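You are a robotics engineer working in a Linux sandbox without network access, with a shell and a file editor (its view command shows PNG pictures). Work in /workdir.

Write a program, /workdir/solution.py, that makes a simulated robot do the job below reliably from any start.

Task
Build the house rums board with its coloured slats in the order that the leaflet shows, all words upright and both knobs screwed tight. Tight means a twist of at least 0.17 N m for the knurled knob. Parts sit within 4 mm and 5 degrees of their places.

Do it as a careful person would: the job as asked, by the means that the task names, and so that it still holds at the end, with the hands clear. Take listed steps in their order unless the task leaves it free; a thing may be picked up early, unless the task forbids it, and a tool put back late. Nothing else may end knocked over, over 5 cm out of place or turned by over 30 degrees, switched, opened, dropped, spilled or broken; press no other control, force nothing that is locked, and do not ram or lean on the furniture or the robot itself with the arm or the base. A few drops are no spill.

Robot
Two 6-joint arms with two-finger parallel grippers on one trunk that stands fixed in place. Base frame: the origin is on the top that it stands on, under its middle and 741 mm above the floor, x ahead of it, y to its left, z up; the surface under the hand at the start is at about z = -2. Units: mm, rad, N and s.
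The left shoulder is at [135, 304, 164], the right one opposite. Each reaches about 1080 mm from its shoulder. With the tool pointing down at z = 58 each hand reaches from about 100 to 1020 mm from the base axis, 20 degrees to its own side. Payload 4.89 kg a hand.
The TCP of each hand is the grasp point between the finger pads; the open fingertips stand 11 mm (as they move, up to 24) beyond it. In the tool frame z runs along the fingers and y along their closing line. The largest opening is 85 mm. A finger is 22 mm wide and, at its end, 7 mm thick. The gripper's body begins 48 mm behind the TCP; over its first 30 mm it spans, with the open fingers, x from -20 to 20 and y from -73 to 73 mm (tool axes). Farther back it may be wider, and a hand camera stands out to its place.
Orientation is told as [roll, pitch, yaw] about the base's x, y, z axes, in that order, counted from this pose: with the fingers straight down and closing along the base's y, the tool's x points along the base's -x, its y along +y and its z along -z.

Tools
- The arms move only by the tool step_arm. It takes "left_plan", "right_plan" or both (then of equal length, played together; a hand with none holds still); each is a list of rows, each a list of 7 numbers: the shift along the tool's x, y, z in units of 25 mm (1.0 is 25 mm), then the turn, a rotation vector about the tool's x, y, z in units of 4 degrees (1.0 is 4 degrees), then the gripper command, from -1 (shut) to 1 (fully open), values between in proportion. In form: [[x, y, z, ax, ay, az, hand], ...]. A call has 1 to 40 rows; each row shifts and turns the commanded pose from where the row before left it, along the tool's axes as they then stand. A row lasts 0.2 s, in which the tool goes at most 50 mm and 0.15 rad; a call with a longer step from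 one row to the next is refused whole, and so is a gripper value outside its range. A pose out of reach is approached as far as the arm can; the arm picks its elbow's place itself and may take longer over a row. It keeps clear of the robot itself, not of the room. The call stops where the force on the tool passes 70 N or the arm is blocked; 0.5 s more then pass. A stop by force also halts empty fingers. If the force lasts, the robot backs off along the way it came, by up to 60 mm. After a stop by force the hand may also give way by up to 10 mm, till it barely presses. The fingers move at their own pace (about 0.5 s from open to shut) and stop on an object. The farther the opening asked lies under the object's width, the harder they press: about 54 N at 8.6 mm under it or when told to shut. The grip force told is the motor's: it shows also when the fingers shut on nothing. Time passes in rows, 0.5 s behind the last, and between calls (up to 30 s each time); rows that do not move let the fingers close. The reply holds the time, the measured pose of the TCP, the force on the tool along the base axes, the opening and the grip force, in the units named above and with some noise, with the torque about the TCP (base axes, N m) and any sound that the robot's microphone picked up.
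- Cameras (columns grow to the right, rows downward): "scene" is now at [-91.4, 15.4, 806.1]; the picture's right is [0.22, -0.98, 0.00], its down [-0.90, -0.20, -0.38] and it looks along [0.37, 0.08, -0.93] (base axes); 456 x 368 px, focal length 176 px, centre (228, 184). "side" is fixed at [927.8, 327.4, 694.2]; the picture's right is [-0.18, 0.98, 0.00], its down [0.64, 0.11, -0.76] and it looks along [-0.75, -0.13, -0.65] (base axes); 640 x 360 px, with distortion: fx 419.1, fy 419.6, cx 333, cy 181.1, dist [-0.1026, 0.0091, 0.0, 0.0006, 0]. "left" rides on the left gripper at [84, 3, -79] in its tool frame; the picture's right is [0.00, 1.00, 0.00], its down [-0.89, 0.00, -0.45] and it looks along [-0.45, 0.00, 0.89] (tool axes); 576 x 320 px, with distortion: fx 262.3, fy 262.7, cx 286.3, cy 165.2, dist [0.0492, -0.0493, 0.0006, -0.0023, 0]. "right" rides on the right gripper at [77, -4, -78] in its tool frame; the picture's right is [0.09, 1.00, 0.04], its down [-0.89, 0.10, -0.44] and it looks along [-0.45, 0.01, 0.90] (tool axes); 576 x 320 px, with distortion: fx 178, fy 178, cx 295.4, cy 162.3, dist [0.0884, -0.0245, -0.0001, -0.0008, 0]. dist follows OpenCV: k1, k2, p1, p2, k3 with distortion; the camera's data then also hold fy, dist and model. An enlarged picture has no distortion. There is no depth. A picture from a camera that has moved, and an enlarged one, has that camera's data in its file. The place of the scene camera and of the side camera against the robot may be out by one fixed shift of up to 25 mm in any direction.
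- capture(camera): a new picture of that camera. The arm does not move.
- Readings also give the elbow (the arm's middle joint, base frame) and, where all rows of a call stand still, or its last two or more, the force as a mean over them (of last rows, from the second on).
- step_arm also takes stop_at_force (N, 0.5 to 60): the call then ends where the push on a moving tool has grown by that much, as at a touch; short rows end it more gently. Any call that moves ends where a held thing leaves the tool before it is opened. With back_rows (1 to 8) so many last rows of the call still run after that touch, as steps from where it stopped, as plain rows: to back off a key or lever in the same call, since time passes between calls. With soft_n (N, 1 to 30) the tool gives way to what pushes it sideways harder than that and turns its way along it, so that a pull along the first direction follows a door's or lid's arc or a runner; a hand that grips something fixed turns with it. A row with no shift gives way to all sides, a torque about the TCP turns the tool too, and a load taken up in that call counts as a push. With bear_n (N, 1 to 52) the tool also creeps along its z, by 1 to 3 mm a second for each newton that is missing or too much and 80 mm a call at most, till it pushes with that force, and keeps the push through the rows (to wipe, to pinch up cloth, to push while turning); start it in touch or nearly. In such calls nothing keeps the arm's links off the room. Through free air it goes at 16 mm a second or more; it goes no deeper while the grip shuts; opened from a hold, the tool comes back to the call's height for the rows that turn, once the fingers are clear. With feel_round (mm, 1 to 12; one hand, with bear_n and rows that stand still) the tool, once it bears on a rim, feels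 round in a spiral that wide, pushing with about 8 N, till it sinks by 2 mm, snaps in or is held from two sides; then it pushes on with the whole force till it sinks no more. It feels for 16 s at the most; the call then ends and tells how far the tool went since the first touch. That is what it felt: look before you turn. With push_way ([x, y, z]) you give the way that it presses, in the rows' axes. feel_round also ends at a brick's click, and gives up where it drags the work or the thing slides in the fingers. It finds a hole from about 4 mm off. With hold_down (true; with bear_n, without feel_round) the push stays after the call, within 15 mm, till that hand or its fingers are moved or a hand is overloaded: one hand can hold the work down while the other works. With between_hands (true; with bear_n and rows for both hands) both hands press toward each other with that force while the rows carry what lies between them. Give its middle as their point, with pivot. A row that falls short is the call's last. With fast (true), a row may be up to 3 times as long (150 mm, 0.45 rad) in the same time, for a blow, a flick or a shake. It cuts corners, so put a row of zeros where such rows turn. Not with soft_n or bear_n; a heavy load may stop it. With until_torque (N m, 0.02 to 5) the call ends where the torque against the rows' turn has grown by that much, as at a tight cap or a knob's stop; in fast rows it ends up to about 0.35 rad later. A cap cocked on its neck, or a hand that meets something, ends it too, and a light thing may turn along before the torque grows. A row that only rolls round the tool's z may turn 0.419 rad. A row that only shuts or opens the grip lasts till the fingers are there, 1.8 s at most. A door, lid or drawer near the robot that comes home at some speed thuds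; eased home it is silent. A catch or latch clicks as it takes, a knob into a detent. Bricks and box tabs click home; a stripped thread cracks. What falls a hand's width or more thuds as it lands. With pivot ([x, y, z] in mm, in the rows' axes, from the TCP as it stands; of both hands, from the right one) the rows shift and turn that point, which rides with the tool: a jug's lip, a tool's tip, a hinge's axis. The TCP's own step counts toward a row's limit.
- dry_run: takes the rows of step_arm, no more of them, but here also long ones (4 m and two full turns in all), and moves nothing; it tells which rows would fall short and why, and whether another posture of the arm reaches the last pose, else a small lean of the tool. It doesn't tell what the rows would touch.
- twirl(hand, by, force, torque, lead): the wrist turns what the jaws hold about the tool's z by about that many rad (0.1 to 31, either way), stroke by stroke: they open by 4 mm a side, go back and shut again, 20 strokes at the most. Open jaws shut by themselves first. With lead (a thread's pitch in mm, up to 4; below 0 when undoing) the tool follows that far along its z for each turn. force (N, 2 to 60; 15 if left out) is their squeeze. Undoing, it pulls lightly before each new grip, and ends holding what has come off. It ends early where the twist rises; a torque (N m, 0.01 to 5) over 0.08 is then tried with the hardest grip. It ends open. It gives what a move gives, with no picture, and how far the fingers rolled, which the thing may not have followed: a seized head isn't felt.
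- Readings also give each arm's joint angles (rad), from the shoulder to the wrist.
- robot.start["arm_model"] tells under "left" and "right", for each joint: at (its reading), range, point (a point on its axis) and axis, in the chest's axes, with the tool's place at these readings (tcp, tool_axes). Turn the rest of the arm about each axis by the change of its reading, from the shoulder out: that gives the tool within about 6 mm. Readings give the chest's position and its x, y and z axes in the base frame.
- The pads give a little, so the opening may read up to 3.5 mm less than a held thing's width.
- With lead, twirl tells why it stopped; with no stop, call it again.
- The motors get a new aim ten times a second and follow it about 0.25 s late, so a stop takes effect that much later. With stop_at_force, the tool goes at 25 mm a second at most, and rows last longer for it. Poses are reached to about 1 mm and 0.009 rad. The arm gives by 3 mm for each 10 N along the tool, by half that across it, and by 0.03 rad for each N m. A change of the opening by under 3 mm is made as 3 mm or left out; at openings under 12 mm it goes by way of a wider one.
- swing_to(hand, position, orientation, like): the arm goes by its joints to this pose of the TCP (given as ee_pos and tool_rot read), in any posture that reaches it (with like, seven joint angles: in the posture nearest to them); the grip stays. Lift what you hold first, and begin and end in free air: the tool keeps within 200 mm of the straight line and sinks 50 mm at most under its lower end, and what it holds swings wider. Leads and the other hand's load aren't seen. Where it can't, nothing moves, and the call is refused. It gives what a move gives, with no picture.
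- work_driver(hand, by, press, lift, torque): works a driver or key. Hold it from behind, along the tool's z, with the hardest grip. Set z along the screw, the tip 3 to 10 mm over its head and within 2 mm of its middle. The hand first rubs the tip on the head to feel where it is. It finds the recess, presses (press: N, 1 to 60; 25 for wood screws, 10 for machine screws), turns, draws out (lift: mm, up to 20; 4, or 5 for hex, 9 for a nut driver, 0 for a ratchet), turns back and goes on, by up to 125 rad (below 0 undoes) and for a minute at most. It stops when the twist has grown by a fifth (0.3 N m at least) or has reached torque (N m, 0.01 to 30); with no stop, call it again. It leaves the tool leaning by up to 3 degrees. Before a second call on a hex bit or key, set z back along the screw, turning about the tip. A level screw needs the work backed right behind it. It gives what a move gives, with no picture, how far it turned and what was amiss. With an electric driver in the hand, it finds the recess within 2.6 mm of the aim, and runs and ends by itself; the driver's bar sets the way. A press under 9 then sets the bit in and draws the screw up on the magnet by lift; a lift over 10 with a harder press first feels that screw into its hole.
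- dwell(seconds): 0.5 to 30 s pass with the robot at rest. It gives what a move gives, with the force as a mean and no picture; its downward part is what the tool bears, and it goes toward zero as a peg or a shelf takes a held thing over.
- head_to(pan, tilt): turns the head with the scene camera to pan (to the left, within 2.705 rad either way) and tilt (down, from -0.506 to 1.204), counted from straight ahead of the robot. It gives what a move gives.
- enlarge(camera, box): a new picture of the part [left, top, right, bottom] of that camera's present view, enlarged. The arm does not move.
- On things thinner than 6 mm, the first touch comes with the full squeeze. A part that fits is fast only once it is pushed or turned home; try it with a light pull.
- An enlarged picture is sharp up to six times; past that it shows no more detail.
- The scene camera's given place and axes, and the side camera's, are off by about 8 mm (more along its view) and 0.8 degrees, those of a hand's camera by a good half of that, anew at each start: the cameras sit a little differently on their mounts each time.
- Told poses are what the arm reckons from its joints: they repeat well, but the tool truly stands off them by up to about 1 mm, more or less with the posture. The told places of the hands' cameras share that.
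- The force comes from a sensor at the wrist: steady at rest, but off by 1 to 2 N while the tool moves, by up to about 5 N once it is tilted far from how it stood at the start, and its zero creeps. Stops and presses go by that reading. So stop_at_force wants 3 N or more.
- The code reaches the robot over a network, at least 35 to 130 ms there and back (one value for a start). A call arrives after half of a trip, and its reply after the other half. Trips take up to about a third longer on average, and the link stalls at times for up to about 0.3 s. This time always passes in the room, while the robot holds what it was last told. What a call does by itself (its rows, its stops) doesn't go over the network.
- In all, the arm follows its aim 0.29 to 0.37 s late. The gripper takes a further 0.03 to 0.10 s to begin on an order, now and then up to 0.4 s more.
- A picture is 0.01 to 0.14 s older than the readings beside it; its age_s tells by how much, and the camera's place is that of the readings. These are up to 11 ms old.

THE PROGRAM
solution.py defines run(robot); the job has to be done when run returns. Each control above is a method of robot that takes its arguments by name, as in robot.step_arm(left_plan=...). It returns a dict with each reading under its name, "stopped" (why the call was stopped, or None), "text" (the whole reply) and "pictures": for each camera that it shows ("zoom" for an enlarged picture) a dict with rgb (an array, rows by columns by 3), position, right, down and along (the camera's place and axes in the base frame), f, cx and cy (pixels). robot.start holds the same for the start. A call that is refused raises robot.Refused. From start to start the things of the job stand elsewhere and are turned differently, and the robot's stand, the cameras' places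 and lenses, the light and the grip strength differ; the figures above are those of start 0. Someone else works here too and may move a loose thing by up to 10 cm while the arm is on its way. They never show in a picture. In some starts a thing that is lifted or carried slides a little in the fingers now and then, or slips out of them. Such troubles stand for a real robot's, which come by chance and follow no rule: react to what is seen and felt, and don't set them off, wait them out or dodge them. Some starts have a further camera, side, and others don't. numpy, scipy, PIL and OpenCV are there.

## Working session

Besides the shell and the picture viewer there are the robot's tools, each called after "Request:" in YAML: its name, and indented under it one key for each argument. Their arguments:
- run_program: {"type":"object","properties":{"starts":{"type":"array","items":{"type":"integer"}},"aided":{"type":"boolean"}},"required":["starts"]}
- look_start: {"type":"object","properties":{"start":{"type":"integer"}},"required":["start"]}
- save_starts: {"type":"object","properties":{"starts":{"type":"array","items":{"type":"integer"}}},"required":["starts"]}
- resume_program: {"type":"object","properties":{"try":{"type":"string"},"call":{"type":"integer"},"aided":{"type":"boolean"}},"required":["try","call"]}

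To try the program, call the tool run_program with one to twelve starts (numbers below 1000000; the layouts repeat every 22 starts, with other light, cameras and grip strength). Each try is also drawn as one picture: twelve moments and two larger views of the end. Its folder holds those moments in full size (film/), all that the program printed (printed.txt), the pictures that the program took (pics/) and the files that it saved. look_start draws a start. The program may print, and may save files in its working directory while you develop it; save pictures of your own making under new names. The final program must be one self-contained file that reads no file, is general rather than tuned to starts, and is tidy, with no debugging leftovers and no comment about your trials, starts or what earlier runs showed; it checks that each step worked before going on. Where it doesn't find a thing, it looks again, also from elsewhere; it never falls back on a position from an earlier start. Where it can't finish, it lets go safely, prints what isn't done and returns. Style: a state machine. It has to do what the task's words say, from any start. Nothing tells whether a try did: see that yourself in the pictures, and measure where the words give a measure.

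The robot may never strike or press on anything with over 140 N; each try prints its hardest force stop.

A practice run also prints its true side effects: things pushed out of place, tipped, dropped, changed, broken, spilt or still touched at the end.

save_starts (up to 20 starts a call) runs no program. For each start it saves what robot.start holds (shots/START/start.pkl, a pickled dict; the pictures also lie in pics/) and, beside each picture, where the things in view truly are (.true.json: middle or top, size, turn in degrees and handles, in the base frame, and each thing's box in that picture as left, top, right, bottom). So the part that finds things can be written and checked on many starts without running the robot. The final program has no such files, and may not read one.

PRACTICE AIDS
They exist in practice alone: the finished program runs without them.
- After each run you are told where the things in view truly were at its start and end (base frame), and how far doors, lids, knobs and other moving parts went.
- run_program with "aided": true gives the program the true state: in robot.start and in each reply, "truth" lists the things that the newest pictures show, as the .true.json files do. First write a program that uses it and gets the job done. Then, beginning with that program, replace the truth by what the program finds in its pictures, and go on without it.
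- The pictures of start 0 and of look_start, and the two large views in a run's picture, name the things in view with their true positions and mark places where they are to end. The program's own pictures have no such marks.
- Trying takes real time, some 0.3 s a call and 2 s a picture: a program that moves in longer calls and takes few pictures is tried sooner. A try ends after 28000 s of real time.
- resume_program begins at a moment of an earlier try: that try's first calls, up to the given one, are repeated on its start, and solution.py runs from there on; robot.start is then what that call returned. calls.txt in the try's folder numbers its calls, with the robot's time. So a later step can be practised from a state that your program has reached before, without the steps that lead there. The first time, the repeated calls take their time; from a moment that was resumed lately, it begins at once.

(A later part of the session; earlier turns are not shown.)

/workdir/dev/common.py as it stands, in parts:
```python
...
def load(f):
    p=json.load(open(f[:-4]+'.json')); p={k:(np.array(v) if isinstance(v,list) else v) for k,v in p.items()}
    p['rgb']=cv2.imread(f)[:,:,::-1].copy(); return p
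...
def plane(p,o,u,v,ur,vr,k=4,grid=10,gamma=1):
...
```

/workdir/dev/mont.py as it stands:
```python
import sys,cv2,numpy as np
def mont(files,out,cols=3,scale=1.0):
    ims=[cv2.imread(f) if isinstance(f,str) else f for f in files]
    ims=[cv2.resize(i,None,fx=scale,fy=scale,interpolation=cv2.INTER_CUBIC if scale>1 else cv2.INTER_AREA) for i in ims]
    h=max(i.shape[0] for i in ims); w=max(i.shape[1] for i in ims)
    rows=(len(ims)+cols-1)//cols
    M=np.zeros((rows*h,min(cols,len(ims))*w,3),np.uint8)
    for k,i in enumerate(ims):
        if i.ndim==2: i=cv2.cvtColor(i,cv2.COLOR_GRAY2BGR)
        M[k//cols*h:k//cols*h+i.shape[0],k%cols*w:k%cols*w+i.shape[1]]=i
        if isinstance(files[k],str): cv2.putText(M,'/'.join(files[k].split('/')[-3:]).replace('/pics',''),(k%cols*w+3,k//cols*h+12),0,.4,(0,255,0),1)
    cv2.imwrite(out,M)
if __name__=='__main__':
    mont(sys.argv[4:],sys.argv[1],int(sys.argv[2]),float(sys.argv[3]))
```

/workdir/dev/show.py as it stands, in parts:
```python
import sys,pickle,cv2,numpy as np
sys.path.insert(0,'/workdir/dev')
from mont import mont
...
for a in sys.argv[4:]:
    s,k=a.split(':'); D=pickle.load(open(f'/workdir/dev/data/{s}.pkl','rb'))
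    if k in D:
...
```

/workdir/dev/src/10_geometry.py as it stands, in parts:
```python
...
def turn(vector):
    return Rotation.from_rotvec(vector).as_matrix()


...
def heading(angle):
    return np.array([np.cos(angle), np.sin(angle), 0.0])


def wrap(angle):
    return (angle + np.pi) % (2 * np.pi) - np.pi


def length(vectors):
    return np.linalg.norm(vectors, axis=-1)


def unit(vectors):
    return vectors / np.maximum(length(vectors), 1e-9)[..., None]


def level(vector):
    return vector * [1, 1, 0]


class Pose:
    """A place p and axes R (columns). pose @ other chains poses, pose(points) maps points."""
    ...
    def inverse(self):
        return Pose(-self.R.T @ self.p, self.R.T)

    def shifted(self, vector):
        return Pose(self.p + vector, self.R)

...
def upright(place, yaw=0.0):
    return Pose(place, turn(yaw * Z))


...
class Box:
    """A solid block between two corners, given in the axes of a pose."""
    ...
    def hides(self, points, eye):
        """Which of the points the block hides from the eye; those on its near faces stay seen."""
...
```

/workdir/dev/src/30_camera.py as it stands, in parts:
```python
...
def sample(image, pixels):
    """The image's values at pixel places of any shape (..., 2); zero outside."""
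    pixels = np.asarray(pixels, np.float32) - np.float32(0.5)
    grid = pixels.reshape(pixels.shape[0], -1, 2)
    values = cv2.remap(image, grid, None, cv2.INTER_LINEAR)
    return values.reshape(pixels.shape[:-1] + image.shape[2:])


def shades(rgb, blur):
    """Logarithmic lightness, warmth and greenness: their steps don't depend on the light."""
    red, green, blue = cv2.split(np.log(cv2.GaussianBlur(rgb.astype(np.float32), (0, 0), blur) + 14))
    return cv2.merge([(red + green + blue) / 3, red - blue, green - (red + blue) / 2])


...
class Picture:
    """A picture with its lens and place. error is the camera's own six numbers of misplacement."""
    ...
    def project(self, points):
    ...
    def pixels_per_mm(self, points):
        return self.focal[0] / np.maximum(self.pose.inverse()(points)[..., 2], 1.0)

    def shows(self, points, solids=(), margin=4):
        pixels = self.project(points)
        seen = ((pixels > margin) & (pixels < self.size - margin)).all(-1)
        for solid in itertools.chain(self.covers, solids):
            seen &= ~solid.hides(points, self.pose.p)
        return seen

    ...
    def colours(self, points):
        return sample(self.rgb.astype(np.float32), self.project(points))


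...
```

```bash
cd /workdir && python3 -c "
import pickle
for s in range(22):
    T=pickle.load(open(f'dev/data/{s}.pkl','rb'))['truth']; g=lambda n:([t for t in T if n in t['name']]+[dict(size=[0,0,0])])[0]
    l=g('leaflet'); f=g('foot')
    print(s,l['centre'],l['size'],l['yaw'],'|',f['size'],f['foot_top_z'][0],g('slat block')['size'],g('post block')['size'],g('rail')['size'],g('mint')['size'],g('groov')['size'][2])
" | sed 's/\.0//g; s/,//g'
```

```text
0 [658 135 133] [428 196 271] -91 | [236 91 40] -2 [170 204 15] [68 132 34] [200 25 28] [151 7 28] 213
1 [553 75 115] [389 179 246] -98 | [240 92 40] -8 [0 0 0] [69 135 35] [204 25 29] [154 7 29] 217
2 [704 57 115] [389 178 246] -91 | [245 94 41] -7 [176 211 16] [70 137 35] [207 25 29] [157 7 29] 221
3 [659 167 121] [394 181 249] -87 | [238 91 40] -3 [172 206 15] [69 133 34] [202 25 29] [152 7 28] 215
4 [662 66 124] [401 184 253] -89 | [249 96 42] -3 [179 215 16] [72 140 36] [211 26 30] [159 7 30] 225
5 [632 -58 123] [402 184 254] -92 | [252 97 42] -4 [182 218 16] [73 141 36] [214 26 30] [161 7 30] 228
6 [589 113 133] [427 196 270] -93 | [245 94 41] -2 [176 212 16] [71 137 35] [208 25 29] [157 7 29] 221
7 [660 -19 121] [390 179 246] -96 | [244 94 41] -2 [176 211 16] [0 0 0] [207 25 29] [156 7 29] 220
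8 [673 148 133] [428 196 270] -98 | [245 94 41] -2 [176 211 16] [70 137 35] [207 25 29] [157 7 29] 221
9 [621 0 118] [396 182 250] -84 | [236 90 40] -7 [0 0 0] [68 132 34] [200 25 28] [151 7 28] 213
10 [665 -65 129] [432 198 273] -89 | [252 97 42] -8 [181 217 16] [72 141 36] [213 26 30] [161 7 30] 227
11 [551 -3 130] [436 200 275] -84 | [249 96 42] -7 [0 0 0] [0 0 0] [211 26 30] [159 7 30] 225
12 [638 -25 128] [419 192 265] -96 | [237 91 40] -5 [171 205 15] [68 133 34] [201 25 28] [152 7 28] 214
13 [645 57 127] [407 187 257] -86 | [253 97 43] -2 [0 0 0] [73 142 36] [215 26 30] [162 7 30] 228
14 [658 12 138] [454 208 287] -95 | [239 92 40] -6 [172 207 15] [69 134 34] [203 25 29] [153 7 29] 216
15 [663 -129 120] [400 183 252] -92 | [238 91 40] -6 [171 205 15] [68 133 34] [202 25 29] [152 7 28] 214
16 [664 -95 137] [439 201 277] -88 | [257 99 43] -2 [0 0 0] [74 144 37] [218 27 31] [164 7 31] 232
17 [613 242 131] [437 201 276] -88 | [237 91 40] -7 [170 204 15] [68 133 34] [201 25 28] [151 7 28] 213
18 [626 44 124] [416 191 263] -89 | [233 89 39] -7 [168 201 15] [67 130 34] [197 24 28] [149 7 28] 210
19 [622 -156 118] [400 184 253] -91 | [255 98 43] -8 [184 221 16] [74 143 37] [217 27 31] [163 7 31] 230
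20 [551 26 129] [425 195 269] -100 | [241 92 40] -5 [0 0 0] [0 0 0] [204 25 29] [154 7 29] 217
21 [671 60 116] [391 179 247] -91 | [241 92 40] -7 [173 208 15] [69 135 35] [204 25 29] [154 7 29] 217
```

```bash
cd /workdir && cat > dev/src/20_parts.py <<'E'
# --------------------------------------------------------------------------------------- parts
# Measures of a kit of size 1. A part's origin is the middle of its underside.

FOOT_HEIGHT, SOCKET_PLACE, SOCKET_FLOOR = 41.1, 84.0, 6.9
POST_HEIGHT, STUD_TOP, STUD_PLACE = 182.0, 221.0, -4.6
SLAT_LENGTH, SLAT_THICKNESS, SLAT_HEIGHT = 156.7, 7.0, 29.3
SLOT_PITCH, SLOT_FLOOR, POST_PITCH = 43.0, 6.5, 71.0
RAIL_HEIGHT, KNOB_HEIGHT = 29.4, 18.8


def rectangle(x_size, y_size, z, x=0.0, y=0.0):
    signs = np.array([(-1, -1, 0), (1, -1, 0), (1, 1, 0), (-1, 1, 0), (-1, -1, 0)])
    return signs * [x_size / 2, y_size / 2, 0] + [x, y, z]


def circle(radius, z, x=0.0, count=16):
    return np.array([radius * heading(angle) + [x, 0, z] for angle in np.linspace(0, 2 * np.pi, count + 1)])


def prism(top):
    """The edges of the body under a closed outline."""
    return [top, level(top), *np.stack([top, level(top)], 1)[1:]]


def block(x_size, y_size, z_size):
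    return (-x_size / 2, -y_size / 2, 0), (x_size / 2, y_size / 2, z_size)


class Shape:
    """A model: blocks that fill it, points along its sharp edges, and its round bodies."""

    def __init__(self, blocks, lines, rounds=()):
        self.blocks, self.rounds = np.array(blocks, float), [np.vstack(rings) for rings in rounds]
        self.points, self.tangents = self.dotted(lines)
        every = np.vstack([self.blocks.reshape(-1, 3), *self.rounds])
        self.low, self.high = every.min(0), every.max(0)

    @staticmethod
    def dotted(lines):
        points, tangents = [np.zeros((0, 3))], [np.zeros((0, 3))]
        for line in lines:
            for a, b in itertools.pairwise(np.array(line, float)):
                count = int(np.clip(length(b - a) / 2.5, 1, 30))
                points.append(a + np.outer(np.arange(count) + 0.5, b - a) / count)
                tangents.append(np.tile(unit(b - a), (count, 1)))
        return np.vstack(points), np.vstack(tangents)


def board_shape(size, marks=()):
    return Shape([block(*size)], [*prism(rectangle(*size)), *marks])


def post_shape():
    x, y, groove, floor = 11.7, 10.7, 6.35, 2.2
    top = [(-x, -y), (x, -y), (x, -groove), (floor, -groove), (floor, groove), (x, groove), (x, y), (-x, y), (-x, -y)]
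    blocks = [((-x, -y, 0), (floor, y, POST_HEIGHT))]
    blocks += [((-x, side * groove, 0), (x, side * y, POST_HEIGHT)) for side in (-1, 1)]
    stud = [circle(3.0, z, STUD_PLACE) for z in (POST_HEIGHT, STUD_TOP)]
    return Shape(blocks, prism(np.array([(*point, POST_HEIGHT) for point in top])), [stud])


def knob_shape():
    dome = [circle(11.8 * np.cos(angle), 14.0 + (KNOB_HEIGHT - 14.0) * np.sin(angle), count=40)
            for angle in np.linspace(0, 1.4, 6)]
    return Shape([block(15, 15, 14.0)], [dome[0]], [[level(dome[0]), *dome]])


FOOT = board_shape((244.8, 94.0, FOOT_HEIGHT),
                   [rectangle(24.5, 22.5, FOOT_HEIGHT, side * SOCKET_PLACE) for side in (-1, 1)])
RAIL = board_shape((207.4, 25.4, RAIL_HEIGHT),
                   [circle(5.5, RAIL_HEIGHT, side * (SOCKET_PLACE - STUD_PLACE)) for side in (-1, 1)])
SLAT = board_shape((SLAT_LENGTH, SLAT_THICKNESS, SLAT_HEIGHT))
SLAT_BLOCK = board_shape((176.2, 211.4, 15.5))
POST_BLOCK = board_shape((70.5, 137.0, 35.2))
POST, KNOB = post_shape(), knob_shape()


class Part:
    """A thing on the table. It moves with its holder, which is another part or an arm."""

    def __init__(self, name, shape, size, pose=Pose(), holder=None):
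        self.name, self.shape, self.size = name, shape, size
        self.local, self.holder = pose, holder

    @property
    def pose(self):
        return self.holder.pose @ self.local if self.holder else self.local

    @pose.setter
    def pose(self, pose):
        self.local = self.holder.pose.inverse() @ pose if self.holder else pose

    def give_to(self, holder):
        pose, self.holder = self.pose, holder
        self.pose = pose

    def at(self, points):
        return self.pose(self.size * points)

    @property
    def middle(self):
        return self.at((self.shape.low + self.shape.high) / 2)

    @property
    def corners(self):
        return self.at(np.array(list(itertools.product(*zip(self.shape.low, self.shape.high)))))

    @property
    def solids(self):
        return [Box(self.pose, low, high) for low, high in self.size * self.shape.blocks]

    def outline(self, picture):
        """Points and tangents, in the model's axes, of the edges and of the round bodies' rims."""
        rims = []
        for body in self.shape.rounds:
            order = cv2.convexHull(picture.project(self.at(body)).astype(np.float32), returnPoints=False).ravel()
            rims.append(body[[*order, order[0]]])
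        points, tangents = Shape.dotted(rims)
        return np.vstack([self.shape.points, points]), np.vstack([self.shape.tangents, tangents])

    def freedom(self, spread, frame=None):
        """For a fit: the part may shift and turn, in the frame's axes, by about these six amounts."""
        frame = frame or Pose(self.middle)
        relative = frame.inverse() @ self.pose

        def apply(values):
            self.pose = frame @ Pose(values[:3], turn(values[3:])) @ relative
        return apply, spread


E
cat > dev/src/40_fit.py <<'E'
# ------------------------------------------------------------------- matching models to pictures

GRAIN = 0.012           # slope of the shades that noise and wood grain stay under


def numbers_freedom(array, spread):
    """For a fit: the array's numbers may change by about these amounts."""
    start = array.copy()

    def apply(values):
        array[:] = start + values
    return apply, spread


class Match:
    """The edges that a picture shows near those points of a part's outline that are in view."""

    def __init__(self, part, picture, solids, reach):
        self.part, self.picture = part, picture
        points, tangents = part.outline(picture)
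        facing = ~np.any([solid.hides(part.at(points), picture.pose.p) for solid in part.solids], 0)
        seen = facing & picture.shows(part.at(points), solids)
        self.share_seen = seen.sum() / max(facing.sum(), 1)
        self.points = points[seen]
        self.pixels = picture.project(part.at(self.points))
        along = unit(picture.project(part.at(self.points + 0.1 * tangents[seen])) - self.pixels)
        self.normals = along @ np.array([[0, 1], [-1, 0]])
        self.reach = int(np.clip(reach * picture.pixels_per_mm(part.at(points)).mean(), 4, 40))
        self.offsets, self.merits = np.zeros((2, len(self.points), 4))
        if len(self.points):
            self._find_edges(along)

    def _find_edges(self, along):
        steps = np.arange(-self.reach - 1, self.reach + 2)
        places = (self.pixels[:, None, None] + steps[:, None, None] * self.normals[:, None, None]
                  + np.array([-2, 0, 2])[:, None] * along[:, None, None])
        slopes = np.stack([sample(slope, places).mean(2) for slope in self.picture.slopes], -1)
        across, lengthwise = (length(np.einsum("nsck,nk->nsc", slopes, way)) for way in (self.normals, along))
        before, here, after = across[:, :-2], across[:, 1:-1], across[:, 2:]
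        offsets = steps[1:-1] + (after - before) / np.maximum(4 * here - 2 * before - 2 * after, 1e-9)
        merits = ((here > before) & (here >= after)) * here ** 2 / (here ** 2 + GRAIN ** 2 + 3 * lengthwise[:, 1:-1] ** 2)
        merits *= np.sqrt(here / (here.max(1, keepdims=True) + 1e-9))
        best = np.argsort(-merits, 1)[:, :4]
        self.offsets = np.clip(np.take_along_axis(offsets, best, 1), -99, 99)
        self.merits = np.take_along_axis(merits, best, 1)

    def shifts(self):
        """How far the points have moved across the outline since they were matched, in pixels."""
        return ((self.picture.project(self.part.at(self.points)) - self.pixels) * self.normals).sum(-1)

    @property
    def support(self):
        """The share of the outline in view that lies on an edge."""
        return (self.merits * np.exp(-(self.offsets / 1.6) ** 2 / 2)).max(1).sum() / max(len(self.points), 1)


def fit(parts, pictures, freedoms, others=(), reaches=(6, 3, 2)):
    """Changes what is free till the parts' outlines lie on the pictures' edges. Reaches are in mm."""
    spread = np.concatenate([spread for _, spread in freedoms]).astype(float)
    splits = np.cumsum([len(spread) for _, spread in freedoms])[:-1]
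    basis = np.diag(spread)[:, spread > 0]

    def apply(values):
        for (change, _), own in zip(freedoms, np.split(basis @ values, splits)):
            change(own)

    def shifts(values):
        apply(values)
        return np.concatenate([match.shifts() for match in matches])

    units = np.eye(basis.shape[1])
    values = np.zeros(len(units))
    for reach in reaches:
        solids = [solid for part in {*parts, *others} for solid in part.solids]
        matches = [Match(part, picture, solids, reach) for part in parts for picture in pictures]
        offsets, merits = (np.vstack([getattr(match, name) for match in matches]) for name in ("offsets", "merits"))
        widest = np.concatenate([np.full(len(match.points), match.reach / 2) for match in matches])
        rates = np.column_stack([shifts(values + 0.01 * way) / 0.01 for way in units])
        step = np.zeros(len(units))
        for share in np.linspace(1, 0, 10):
            blur = np.maximum(widest, 1.0) ** share
            pulls = merits * np.exp(-((offsets - (rates @ step)[:, None]) / blur[:, None]) ** 2 / 2)
            pull = pulls.sum(1) + 1e-9
            weighted = rates.T * pull / (pull + 0.2) / (2 * blur) ** 2
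            step = np.linalg.solve(weighted @ rates + units, weighted @ ((pulls * offsets).sum(1) / pull) - values)
        values += step
        apply(values)


def scan(part, picture, plane, extent, cell, poses, count=6):
    """Slides the part's edges that lie in a plane over it. Returns the best (score, pose) pairs."""
    half = np.round(np.array(extent) / cell).astype(int)
    columns, rows = np.meshgrid(np.arange(-half[0], half[0] + 1), np.arange(-half[1], half[1] + 1))
    places = plane(cell * np.stack([columns, rows, 0 * rows], -1))
    pixels = picture.project(places)
    image = sample(shades(picture.rgb, max(0.7, 0.6 * cell * picture.pixels_per_mm(plane.p))), pixels)
    inside = ndimage.binary_erosion(((pixels > 2) & (pixels < picture.size - 2)).all(-1), iterations=2)
    a, b = (cv2.Sobel(image, -1, *axis, scale=1 / 8) * np.float32([0.8, 1.6, 1.6]) for axis in ((1, 0), (0, 1)))
    energy = (a * a + b * b).sum(-1) + (2.5 * GRAIN) ** 2
    fields = [(inside * field.sum(-1) / energy).astype(np.float32) for field in (b * b - a * a, -2 * a * b)]
    best, which = np.full(rows.shape, -1.0), np.zeros(rows.shape, int)
    for index, pose in enumerate(poses):
        relative = plane.inverse() @ pose
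        points, tangents = relative(part.size * part.shape.points), part.shape.tangents @ relative.R.T
        flat = (abs(points[:, 2]) < 1) & (abs(tangents[:, 2]) < 0.5)
        cells = np.round(points[flat, :2] / cell).astype(int)
        low = np.minimum(cells.min(0), 0)
        angles = 2 * np.arctan2(tangents[flat, 1], tangents[flat, 0])
        score = 0
        for field, weights in zip(fields, (np.cos(angles), np.sin(angles))):
            kernel = np.zeros((np.maximum(cells.max(0), 0) - low + 1)[::-1], np.float32)
            np.add.at(kernel, tuple((cells - low).T[::-1]), weights / len(cells))
            score = score + cv2.filter2D(field, -1, kernel, anchor=(-low).tolist(), borderType=cv2.BORDER_CONSTANT)
        which[score > best] = index
        best = np.maximum(best, score)
    peaks = np.flatnonzero(best == ndimage.maximum_filter(best, 7))
    peaks = peaks[np.argsort(-best.flat[peaks])[:count]]
    return [(best.flat[peak], poses[which.flat[peak]].shifted(places.reshape(-1, 3)[peak] - plane.p)) for peak in peaks]


E
cat > dev/lib.py <<'E'
import glob,pickle,sys,time
sys.path.insert(0,'/workdir/dev')
for _f in sorted(glob.glob('/workdir/dev/src/*.py')): exec(compile(open(_f).read(),_f,'exec'))
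from mont import mont
np.set_printoptions(precision=2,suppress=True,linewidth=200)
def data(s): return pickle.load(open(f'/workdir/dev/data/{s}.pkl','rb'))
def pic(d,err):
    cov=[]
    for p,R,h in d.get('covers',[]):
        b=Box(Pose(),-h,h); b.inward=Pose(p,R); cov.append(b)
    return Picture(d,err,cov)
def things(D,n): return [t for t in D['truth'] if n in t['name']]
def tpose(t): return upright([*t['centre'][:2],t['foot_top_z'][0]],np.radians(t['yaw']))
def overlay(p,parts,k=1,others=(),text=''):
    im=cv2.resize(p.rgb[:,:,::-1],None,fx=k,fy=k,interpolation=cv2.INTER_CUBIC)
    sol=[s for q in [*parts,*others] for s in q.solids]
    for q in parts:
        m=Match(q,p,sol,1); g=(m.merits*np.exp(-(m.offsets/1.6)**2/2)).max(1)
        for u,v in zip(m.pixels,g): cv2.circle(im,tuple(int(round((x*k-.5)*8)) for x in u),7,(0,255,0) if v>.4 else (255,0,255),-1,cv2.LINE_AA,3)
    cv2.putText(im,text,(3,12),0,.45,(0,255,255)); return im
E
cat > dev/t_cal.py <<'E'
from lib import *
out={}
for s in map(int,sys.argv[1:]):
    D=data(s); t=things(D,'foot')[0]; T=tpose(t); res=[]
    for side in('right','left'):
        t0=time.time()
        err=np.zeros(6); size=np.ones(1); P=[pic(D[f'cal{side}{i}'],err) for i in range(6)]
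        if s in(9,12) and side=='right': P=P[2:]
        top=D['touch'+side][0]-23.7
        foot=Part('foot',FOOT,size)
        c=level(T.p); W=pic(D['footleft'],np.zeros(6)) if s in(9,12) else pic(D['foot'+side],err)
        cand=scan(foot,W,Pose(c+top*Z),(240,240),2.5,[upright(c+(top-FOOT_HEIGHT)*Z,y) for y in np.radians(np.arange(0,180,3))],3)
        foot.pose=cand[0][1]
        for r in((14,8),(4,2,1.5)):
            fit([foot],P,[foot.freedom([8,8,0,0,0,.05]),numbers_freedom(size,[.04]),numbers_freedom(err,[5,5,5,.01,.01,.01])],reaches=r)
            foot.pose=foot.pose.shifted((top-foot.at(FOOT_HEIGHT*Z)[2])*Z)
        sup=[Match(foot,p,[],1).support for p in P]
        print(s,side[0],'sc',np.array([c[0] for c in cand[:2]]),'d',foot.pose.p-T.p,'%.2f'%np.degrees(wrap(2*(foot.pose.yaw-T.yaw))/2),'size %.4f %.4f'%(size[0],t['size'][0]/244.8),'err',err[:3],np.degrees(err[3:]),'sup %.2f %.2f'%(min(sup),np.mean(sup)),'%.1fs'%(time.time()-t0))
        out[s,side]=(err,size,foot.pose.p,foot.pose.R)
pickle.dump(out,open('/workdir/dev/cal.pkl','wb'))
E
cd dev && python3 t_cal.py $(seq 0 21)
```

```text
0 r sc [0.59 0.56] d [0.58 1.22 0.85] -0.10 size 0.9623 0.9641 err [-3.1   2.49 -8.41] [ 0.27 -0.11 -0.15] sup 0.87 0.91 0.5s
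0 l sc [0.77 0.35] d [0.78 1.11 0.22] -0.38 size 0.9656 0.9641 err [-0.93 -0.91  7.6 ] [ 0.13 -0.27 -0.04] sup 0.89 0.91 0.4s
1 r sc [0.82 0.44] d [ 0.85 -0.31 -0.3 ] -0.23 size 0.9805 0.9804 err [-3.13  3.97  0.22] [-0.49 -0.57 -0.09] sup 0.79 0.88 0.4s
1 l sc [0.76 0.36] d [-0.24 -0.93 -0.42] -0.20 size 0.9787 0.9804 err [-0.54  3.15 -4.47] [0.07 0.2  0.16] sup 0.80 0.86 0.4s
2 r sc [0.84 0.44] d [0.98 0.41 0.25] -0.20 size 0.9989 1.0008 err [-1.21 -2.17 -0.35] [-0.1  -0.47 -0.29] sup 0.89 0.91 0.5s
2 l sc [0.83 0.4 ] d [ 0.25 -0.69 -0.18] 0.08 size 0.9970 1.0008 err [-0.85 -5.23  6.41] [ 0.08 -0.29 -0.16] sup 0.84 0.87 0.5s
3 r sc [0.79 0.32] d [0.08 0.64 0.34] 0.79 size 0.9673 0.9722 err [-3.81 -0.87  1.04] [1.03 0.36 0.08] sup 0.77 0.84 0.4s
3 l sc [0.65 0.31] d [ 0.04  0.43 -0.03] 0.72 size 0.9715 0.9722 err [-1.47 -4.63 -4.59] [-0.18 -0.14 -0.1 ] sup 0.79 0.84 0.4s
4 r sc [0.81 0.35] d [0.28 0.06 0.65] -0.00 size 1.0182 1.0172 err [ 0.84 -2.77 -6.46] [-0.5   0.41  0.28] sup 0.90 0.91 0.4s
4 l sc [0.6  0.32] d [ 0.02 -0.26  0.38] -0.20 size 1.0150 1.0172 err [ 3.71 -1.59  8.26] [0.51 0.38 0.07] sup 0.88 0.89 0.5s
5 r sc [0.67 0.33] d [ 0.12  0.04 -0.34] 0.42 size 1.0301 1.0294 err [-3.64 -6.41  1.64] [ 0.35 -0.58 -0.07] sup 0.83 0.89 0.5s
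5 l sc [0.67 0.3 ] d [-0.48  0.23 -0.08] -0.47 size 1.0262 1.0294 err [-5.66 -1.32  5.23] [-0.33  0.47  0.21] sup 0.83 0.86 0.5s
6 r sc [0.81 0.37] d [ 0.39  0.36 -0.38] -0.64 size 1.0019 1.0008 err [  2.03  -2.18 -10.58] [0.3  0.33 0.14] sup 0.90 0.91 0.4s
6 l sc [0.89 0.39] d [0.22 0.42 0.32] -0.21 size 0.9971 1.0008 err [2.29 2.35 4.49] [-0.23 -0.25  0.02] sup 0.84 0.87 0.4s
7 r sc [0.69 0.32] d [ 0.14  0.68 -0.16] -0.52 size 0.9943 0.9967 err [0.67 1.66 9.09] [ 0.06 -0.19 -0.03] sup 0.90 0.91 0.5s
7 l sc [0.83 0.34] d [-2.69 -4.54  0.1 ] -0.68 size 0.9878 0.9967 err [-5.46  1.81 -1.67] [-0.02  0.07  0.08] sup 0.10 0.46 0.5s
8 r sc [0.88 0.37] d [-0.33 -0.46  0.12] -0.08 size 0.9994 1.0008 err [ 3.38 -2.6  -0.49] [ 0.21 -0.12 -0.18] sup 0.91 0.92 0.4s
8 l sc [0.86 0.37] d [-0.7  -1.15  0.45] 0.69 size 0.9987 1.0008 err [1.31 0.08 2.3 ] [-0.27 -0.16 -0.43] sup 0.84 0.88 0.4s
9 r sc [0.54 0.5 ] d [58.02 62.14 -0.72] -1.55 size 0.9836 0.9641 err [-1.58  2.08 -7.26] [0.21 0.04 0.03] sup 0.13 0.32 0.4s
9 l sc [0.54 0.5 ] d [58.24 61.47  0.12] -1.86 size 0.9606 0.9641 err [ -2.82  -1.32 -12.84] [-0.37 -0.03 -0.01] sup 0.85 0.91 0.4s
10 r sc [0.63 0.3 ] d [0.31 0.05 0.42] -0.31 size 1.0286 1.0294 err [-0.6  -4.05  1.59] [ 0.12 -0.84 -0.21] sup 0.89 0.91 0.4s
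10 l sc [0.73 0.31] d [-0.2  -0.1   0.33] -0.26 size 1.0285 1.0294 err [-0.67 -1.    0.51] [-0.43  0.19  0.35] sup 0.85 0.89 0.4s
11 r sc [0.81 0.38] d [-0.2   0.15  0.53] -0.59 size 1.0163 1.0172 err [ 3.96  7.13 -5.75] [ 0.39 -0.29 -0.22] sup 0.86 0.90 0.5s
11 l sc [0.83 0.47] d [-0.17 -0.06 -0.3 ] -0.22 size 1.0194 1.0172 err [-0.87  1.62 -4.36] [0.36 0.07 0.16] sup 0.89 0.91 0.4s
12 r sc [0.84 0.49] d [0.47 0.44 0.42] -0.66 size 0.9679 0.9681 err [-1.53  4.65  1.85] [-0.43  0.05  0.11] sup 0.88 0.91 0.4s
12 l sc [0.84 0.49] d [0.06 0.35 0.92] -0.60 size 0.9655 0.9681 err [0.36 1.11 7.19] [0.09 0.15 0.05] sup 0.13 0.80 0.5s
13 r sc [0.77 0.33] d [0.4  0.48 0.09] -0.41 size 1.0343 1.0335 err [-2.2   2.94 -2.43] [-0.13 -0.05 -0.04] sup 0.90 0.91 0.4s
13 l sc [0.74 0.3 ] d [ 0.25 -0.63  1.03] -0.66 size 1.0308 1.0335 err [-0.53  6.28  2.8 ] [-0.15  0.33  0.16] sup 0.90 0.91 0.4s
14 r sc [0.67 0.29] d [-0.1   0.55  1.12] 0.41 size 0.9704 0.9763 err [ 1.83 -3.04 -6.45] [-0.13  0.26  0.13] sup 0.80 0.84 0.4s
14 l sc [0.73 0.34] d [0.38 0.14 0.99] 0.17 size 0.9760 0.9763 err [-1.57 -3.46 -5.33] [-0.32 -0.06  0.01] sup 0.86 0.89 0.4s
15 r sc [0.64 0.31] d [-0.15  0.22  0.5 ] -0.02 size 0.9709 0.9722 err [ 3.68 -1.32 -5.94] [-0.21  0.07 -0.03] sup 0.91 0.92 0.5s
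15 l sc [0.86 0.35] d [-0.2  -0.56  0.24] -0.27 size 0.9674 0.9722 err [ 2.31 -0.81  6.98] [-0.22 -0.17 -0.24] sup 0.88 0.89 0.4s
16 r sc [0.57 0.53] d [0.52 0.05 0.84] -0.40 size 1.0501 1.0498 err [-8.08 -3.06  5.07] [-0.42 -0.11  0.18] sup 0.86 0.90 0.4s
16 l sc [0.7 0.3] d [ 0.01 -0.01  0.55] -0.36 size 1.0450 1.0498 err [ 2.13 -0.06 -0.66] [-0.79 -0.14 -0.19] sup 0.89 0.90 0.5s
17 r sc [0.73 0.32] d [0.06 0.64 0.41] 0.28 size 0.9632 0.9681 err [3.03 1.89 4.44] [-0.39  0.13 -0.22] sup 0.90 0.92 0.5s
17 l sc [0.72 0.39] d [-0.74  0.52 -0.53] -0.30 size 0.9665 0.9681 err [-2.09  4.66  3.03] [-0.3  -0.09  0.08] sup 0.89 0.91 0.4s
18 r sc [0.55 0.54] d [0.53 0.45 0.67] -0.01 size 0.9497 0.9518 err [ 2.14 -0.77 -9.  ] [-0.26 -0.07 -0.  ] sup 0.88 0.92 0.4s
18 l sc [0.77 0.31] d [ 0.52 -0.17  0.35] 0.16 size 0.9476 0.9518 err [-1.23 -3.9   4.44] [ 0.1  -0.12 -0.08] sup 0.89 0.91 0.4s
19 r sc [0.57 0.3 ] d [-0.45  0.29  0.01] 0.04 size 1.0412 1.0417 err [2.36 0.73 5.68] [-0.3  -0.15 -0.08] sup 0.85 0.90 0.5s
19 l sc [0.67 0.29] d [-0.11  0.19 -0.27] 0.09 size 1.0383 1.0417 err [ 0.46 -0.07 -0.35] [-0.04 -0.37 -0.28] sup 0.79 0.85 0.4s
20 r sc [0.8  0.45] d [-0.22 -0.83 -0.24] -0.28 size 0.9838 0.9845 err [-2.43  0.37 -3.42] [-0.08  0.19  0.48] sup 0.89 0.90 0.4s
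20 l sc [0.84 0.4 ] d [ 0.2  -0.76  0.45] -0.08 size 0.9794 0.9845 err [ 0.4   0.95 11.81] [-0.17 -0.25  0.15] sup 0.85 0.89 0.5s
21 r sc [0.73 0.34] d [-0.64  0.65  0.17] -0.71 size 0.9813 0.9845 err [-0.76  0.47 -5.32] [-0.47 -0.56 -0.01] sup 0.90 0.92 0.4s
21 l sc [0.86 0.36] d [0.15 0.26 0.49] -0.68 size 0.9809 0.9845 err [-1.19 -0.74  5.51] [0.69 0.09 0.08] sup 0.90 0.92 0.4s
```

```bash
cd /workdir/dev && cat > t.py <<'E'
from lib import *
C=pickle.load(open('cal.pkl','rb')); ims=[]
for s,side in((7,'left'),(9,'right'),(12,'left')):
    D=data(s); err,size,p,R=C[s,side]; foot=Part('foot',FOOT,size,Pose(p,R))
    for i in range(6): ims.append(overlay(pic(D[f'cal{side}{i}'],err),[foot],1,text=f'{s}{side}{i}'))
mont(ims,'m.png',6,.55)
E
python3 t.py
```

```text
(no output)
```

View /workdir/dev/m.png

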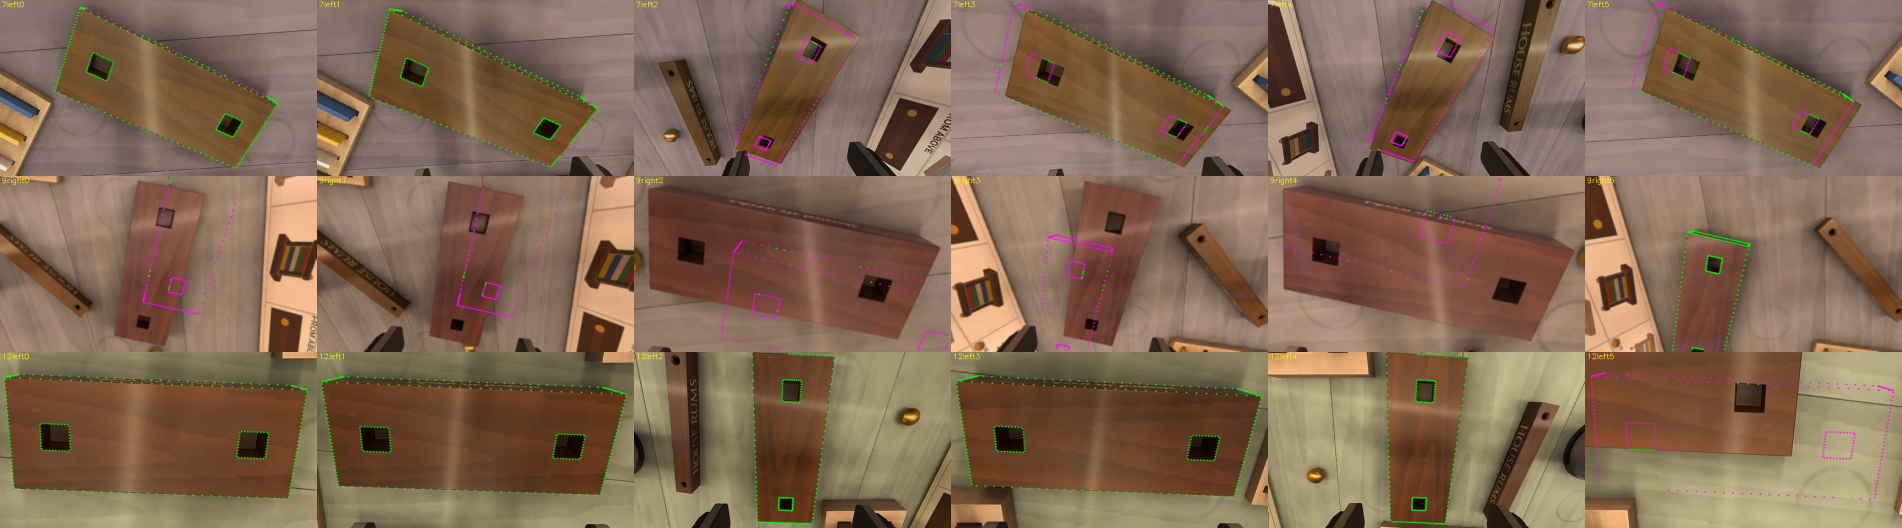

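```bash
cd /workdir/dev && cat > t_cal.py <<'E'
from lib import *
out={}
for s in range(22):
    D=data(s); t=things(D,'foot')[0]; T=tpose(t)
    for side in('right','left'):
        err=np.zeros(6); size=np.ones(1); P=[pic(D[f'cal{side}{i}'],err) for i in range(6)]
        if (s,side) in((9,'right'),(12,'left')): P=P[:5]
        top=D['touch'+side][0]-23.7
        if top<20: top=t['foot_top_z'][1]
        foot=Part('foot',FOOT,size,T if (s,side)!=(9,'left') else T.shifted([58,61.5,0]))
        for r in((14,8),(4,2,1.5)):
            foot.pose=foot.pose.shifted((top-foot.at(FOOT_HEIGHT*Z)[2])*Z)
            fit([foot],P,[foot.freedom([8,8,0,0,0,.05]),numbers_freedom(size,[.04]),numbers_freedom(err,[5,5,5,.01,.01,.01])],reaches=r)
        sup=[Match(foot,p,[],1).support for p in P]
        if min(sup)<.7: print(s,side,sup)
        out[s,side]=(err,size,foot.pose.p,foot.pose.R)
pickle.dump(out,open('/workdir/dev/cal.pkl','wb'))
E
python3 t_cal.py; cat > t.py <<'E'
from lib import *
C=pickle.load(open('cal.pkl','rb')); ims=[]
for s in(2,5,8):
    D=data(s); err,size,p,R=C[s,'right']; tz=p[2]
    at=lambda t,h=0:upright([*t['centre'][:2],tz+h*size[0]],np.radians(t['yaw']))
    posts=[Part('p',POST,size,at(t,SOCKET_FLOOR)) for t in things(D,'groov')]; blk=Part('b',POST_BLOCK,size,at(things(D,'post block')[0]))
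    P=pic(D['grooved1z'],err); ps=posts+[blk]
    fit(ps,[P],[q.freedom([3,3,0,0,0,.05]) for q in ps],reaches=(3,2,1)); ims.append(overlay(P,ps,1))
    k=Part('k',KNOB,size,at(things(D,'knob')[0])); P=pic(D['knob0z'],err)
    fit([k],[P],[k.freedom([3,3,0,0,0,0])],reaches=(3,2,1)); ims.append(overlay(P,[k],1))
    err=C[s,'left'][0]; P=pic(D['hibiscus0w'],err)
    ps=[Part('s',SLAT,size,at(t,SLOT_FLOOR)) for t in things(D,' slat')]+[Part('b',SLAT_BLOCK,size,at(things(D,'slat block')[0]))]
    fit(ps,[P],[q.freedom([3,3,0,0,0,.05]) for q in ps],reaches=(3,2,1)); ims.append(overlay(P,ps,1))
mont(ims,'m.png',3,1.1)
E
python3 t.py
```

```text
Traceback (most recent call last):
  File "/workdir/dev/t.py", line 9, in <module>
    k=Part('k',KNOB,size,at(things(D,'knob')[0])); P=pic(D['knob0z'],err)
                                                         ~^^^^^^^^^^
KeyError: 'knob0z'
```

View /workdir/dev/m.png

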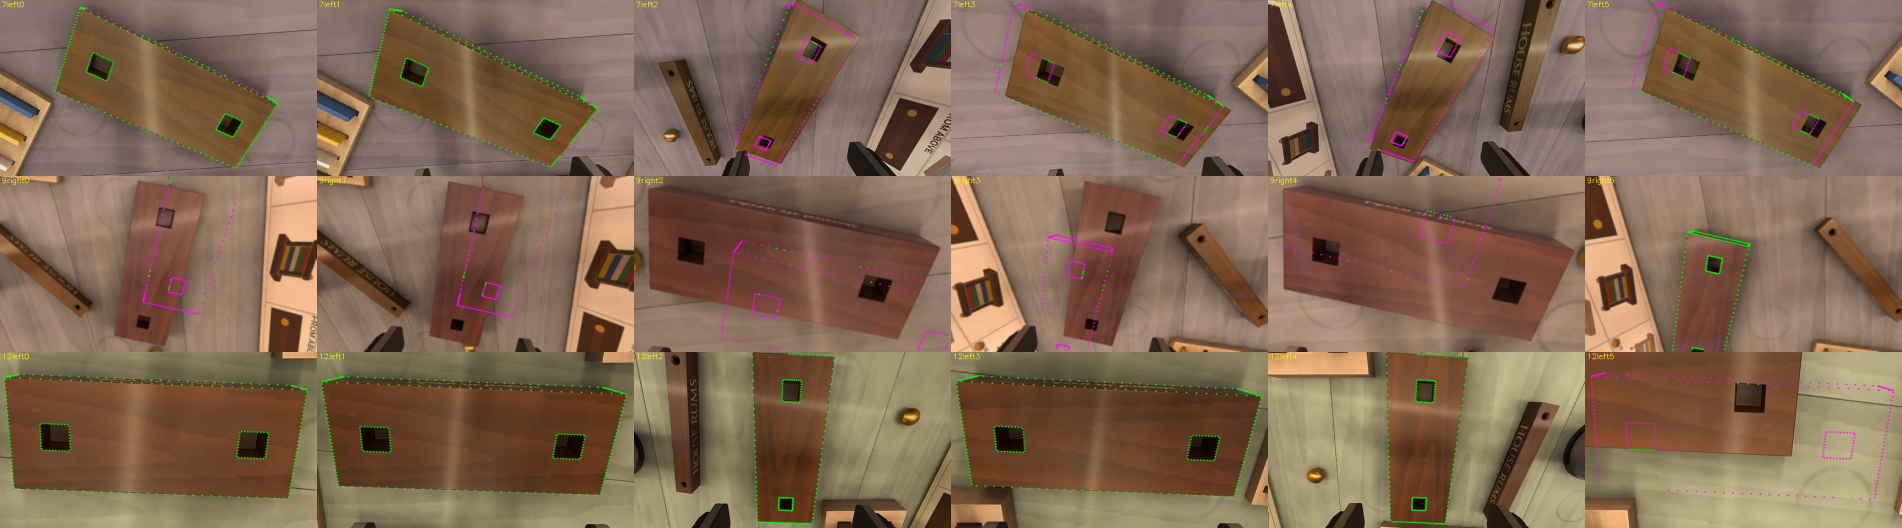

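```bash
cd /workdir/dev && sed -i "s/k=Part('k',KNOB,size,at(things(D,'knob')\[0\])); P=pic(D\['knob0z'\],err)/j=0 if 'knob0z' in D else 1; k=Part('k',KNOB,size,at(things(D,'knob')[j])); P=pic(D[f'knob{j}z'],err)/" t.py && python3 t.py
```

```text
(no output)
```

View /workdir/dev/m.png

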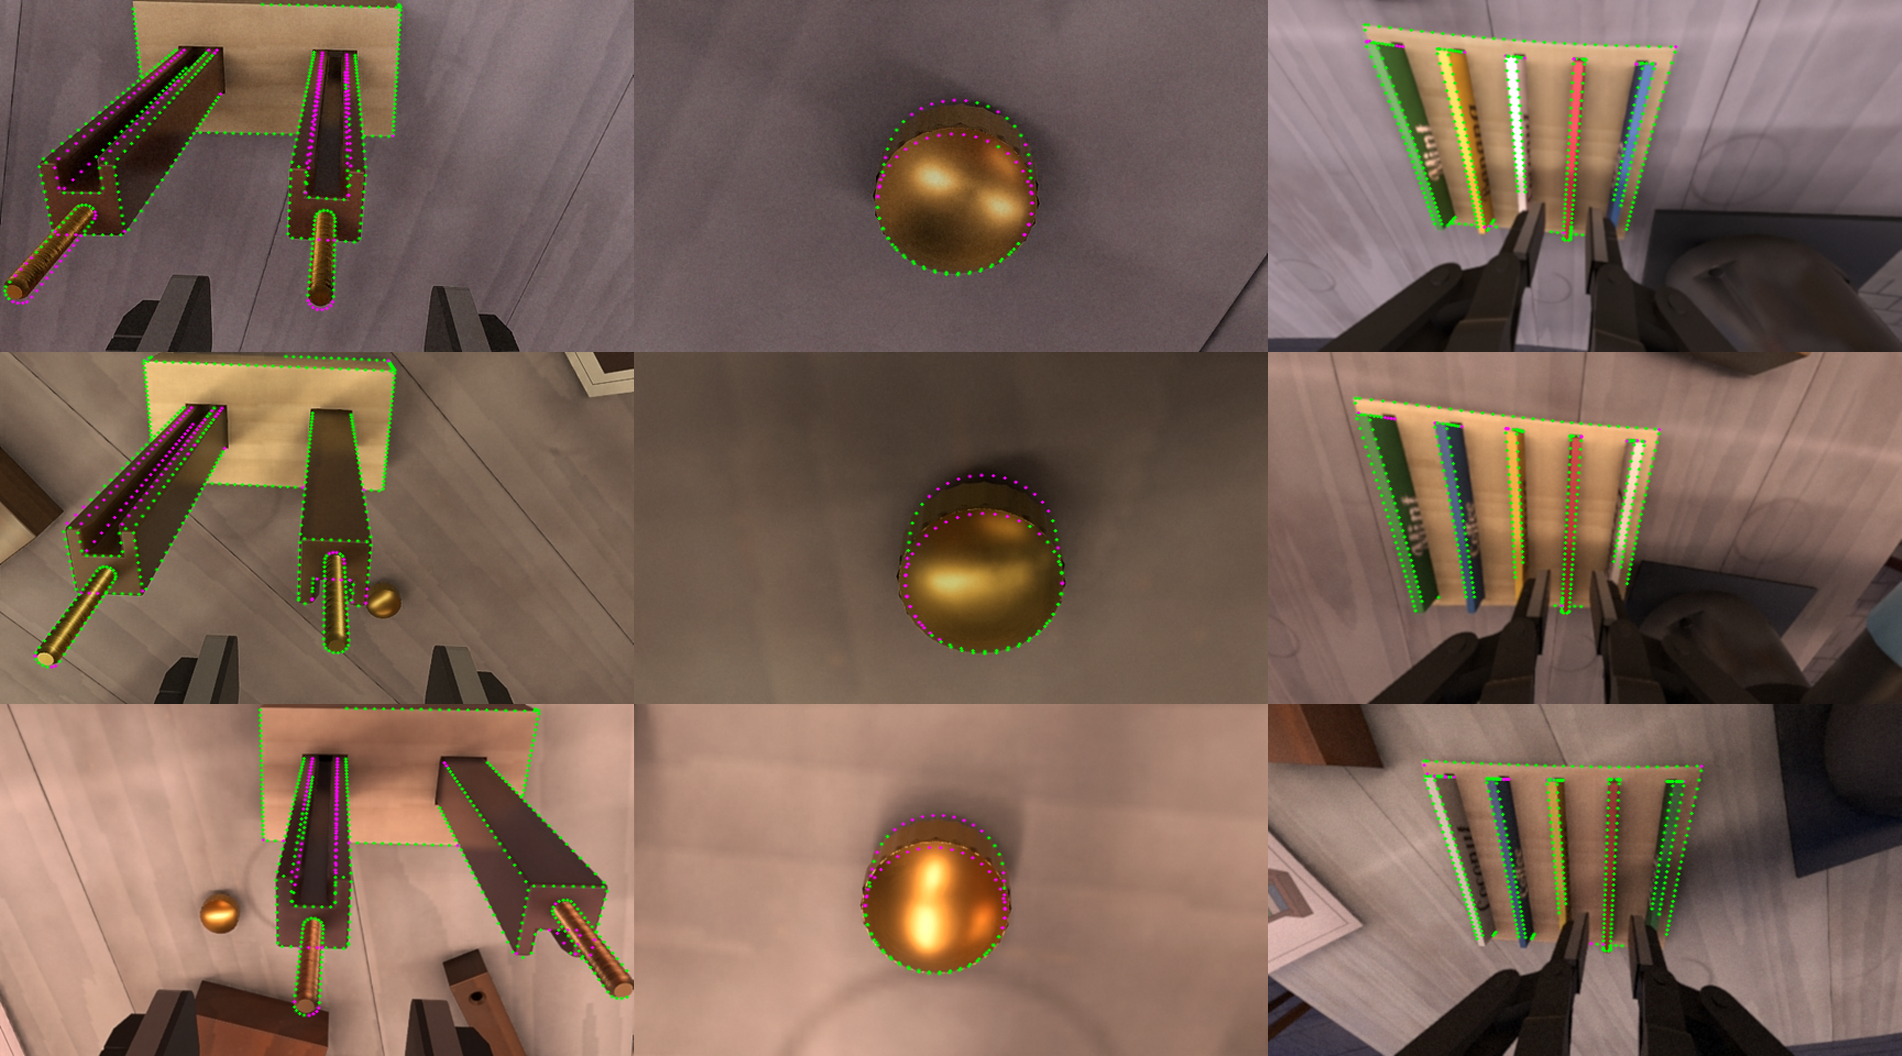

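```bash
cd /workdir/dev && cat > t.py <<'E'
from lib import *
C=pickle.load(open('cal.pkl','rb'))
def cases(name,key,side,h):
    out=[]
    for s in range(22):
        D=data(s); err,size,p,R=C[s,side]; tz=p[2]
        size=np.array([things(D,'foot')[0]['size'][0]/244.8])*.5+.5*size
        for j,t in enumerate(things(D,name)):
            if key%j in D: out.append((pic(D[key%j],err),size,upright([*t['centre'][:2],tz+h*size[0]],np.radians(t['yaw']))))
    return out
def run(cs,shape,free,pr=False):
    S=[];E=[]
    for P,size,pose in cs:
        q=Part('k',shape,size,pose); fit([q],[P],[q.freedom(free)],reaches=(2,1)); S.append(Match(q,P,[],1).support); E.append([*(pose.inverse()@q.pose).p[:2],*(P.pose.R.T@(q.pose.p-pose.p))[:2],np.degrees(wrap(q.pose.yaw-pose.yaw))])
    if pr: print('support',np.percentile(S,[0,10,50,100]),'mean',np.mean(E,0),'sd',np.std(E,0),'max',np.abs(E).max(0))
    return np.mean(S)
def tune(cs,make,v,steps,free):
    v=np.array(v,float); best=run(cs,make(*v),free,True)
    for k in(1,.5):
        for i in range(len(v)):
            for sg in(1,-1):
                while True:
                    w=v.copy(); w[i]+=sg*k*steps[i]; r=run(cs,make(*w),free)
                    if r>best: best,v=r,w
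                    else: break
    print(v); run(cs,make(*v),free,True)
def knob(r,h,rb,top,z0):
    dome=[circle(r*np.cos(a),h+(top-h)*np.sin(a),count=40) for a in np.linspace(0,1.4,8)]
    return Shape([block(15,15,h)],[dome[0]],[[circle(rb,z0,count=40),*dome]])
tune(cases('knob','knob%dz','right',0),knob,[12.1,10.5,11.8,18.8,0],[.2,.6,.2,1,1],[3,3,0,0,0,0])
def post(x,y,groove,floor,r,sp,st,H):
    top = [(-x, -y), (x, -y), (x, -groove), (floor, -groove), (floor, groove), (x, groove), (x, y), (-x, y), (-x, -y)]
    blocks = [((-x, -y, 0), (floor, y, H))]+[((-x, side * groove, 0), (x, side * y, H)) for side in (-1, 1)]
    return Shape(blocks, prism(np.array([(*point, H) for point in top])), [[circle(r, z, sp) for z in (H, st)]])
tune(cases('groov','grooved%dz','right',SOCKET_FLOOR),post,[11.7,10.7,6.35,2.2,2.9,-4.6,221,182],[.2,.2,.2,.2,.1,.2,.6,.6],[3,3,0,0,0,.05])
tune(cases('rail','rail%dw','left',0),lambda l,w,h,r,x:board_shape((l,w,h),[circle(r,h,s*x) for s in(-1,1)]),[207.4,25.4,29.4,5.5,88.6],[.6,.3,.5,.5,.4],[3,3,0,0,0,.05])
E
time python3 t.py
```

```text
support [0.3  0.5  0.54 0.61] mean [-0.11  0.12  0.04  1.12  0.  ] sd [1.3  0.5  0.51 0.35 0.  ] max [1.99 1.06 1.18 1.73 0.  ]
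[12.5 11.1 12.  14.8  0. ]
support [0.73 0.79 0.82 0.85] mean [-0.07  0.07 -0.05  1.22  0.  ] sd [1.41 0.5  0.51 0.35 0.  ] max [2.37 1.4  1.47 2.17 0.  ]
support [0.45 0.48 0.7  0.77] mean [ 0.37 -0.04  0.06  0.3   0.09] sd [0.53 0.39 0.39 0.5  0.81] max [1.52 0.9  0.91 1.32 1.76]
[ 11.3   10.6    4.05   2.9    2.8   -3.9  220.4  182.  ]
support [0.63 0.7  0.74 0.81] mean [-0.   -0.05  0.07  0.22  0.01] sd [0.53 0.39 0.39 0.43 0.79] max [1.14 0.97 0.96 1.03 1.74]
support [0.76 0.78 0.82 0.86] mean [-0.06 -0.08 -0.09 -0.1  -0.04] sd [0.46 0.37 0.38 0.4  0.39] max [0.94 0.96 0.96 0.85 0.85]
[208.    25.25  28.4    4.    88.2 ]
support [0.81 0.85 0.87 0.9 ] mean [-0.07 -0.11 -0.12 -0.21  0.  ] sd [0.6  0.38 0.38 0.5  0.4 ] max [1.52 1.04 1.04 1.34 0.85]
real	0m36.513s
user	0m36.122s
sys	0m0.542s
```

```bash
cd /workdir/dev && cp t.py t_tune.py && cat > t.py <<'E'
from lib import *
C=pickle.load(open('cal.pkl','rb')); ims=[]
def ortho(P,part,z,k=12,r=16,x0=0):
    a,b=np.meshgrid((np.arange(2*r*k)+.5)/k-r+x0,(np.arange(2*r*k)+.5)/k-r)
    im=P.colours(part.at(np.stack([a,b,0*a+z],-1)))[:,:,::-1]; return im/im.mean()
def fin(im,k=12,r=16):
    im=np.clip(im*110,0,255).astype(np.uint8).copy()
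    for x in range(-r,r+1,2):
        for y in range(-r,r+1,2): cv2.circle(im,((x+r)*k,(y+r)*k),2 if x%10==0 and y%10==0 else 1 if x%10==0 or y%10==0 else 0,(0,255,0),-1)
    return im
G={0:[],1:[],2:[],3:[]}; RR=[]
for s in range(22):
    D=data(s); err,size,p,R=C[s,'right']; tz=p[2]
    for j,t in enumerate(things(D,'groov')):
        if f'grooved{j}z' in D:
            P=pic(D[f'grooved{j}z'],err); q=Part('p',POST,size,upright([*t['centre'][:2],tz+SOCKET_FLOOR*size[0]],np.radians(t['yaw'])))
            fit([q],[P],[q.freedom([3,3,0,0,0,.05])],reaches=(2,1)); side=int(q.pose.inverse()(P.pose.p)[0]>0)
            G[side].append(ortho(P,q,182)); G[2+side].append(ortho(P,q,221))
    if 'rail0w' in D:
        t=things(D,'rail')[0]; P=pic(D['rail0w'],C[s,'left'][0]); q=Part('p',RAIL,size,upright([*t['centre'][:2],tz],np.radians(t['yaw'])))
        fit([q],[P],[q.freedom([3,3,0,0,0,.05])],reaches=(2,1))
        if q.pose.inverse()(P.pose.p)[0]<0: q.pose=q.pose@upright([0,0,0],np.pi)
        RR.append(ortho(P,q,RAIL_HEIGHT,x0=88))
mont([fin(np.mean(G[i],0)) for i in range(4)]+[fin(np.mean(RR,0))],'m.png',5,1)
E
python3 t.py
```

```text
(no output)
```

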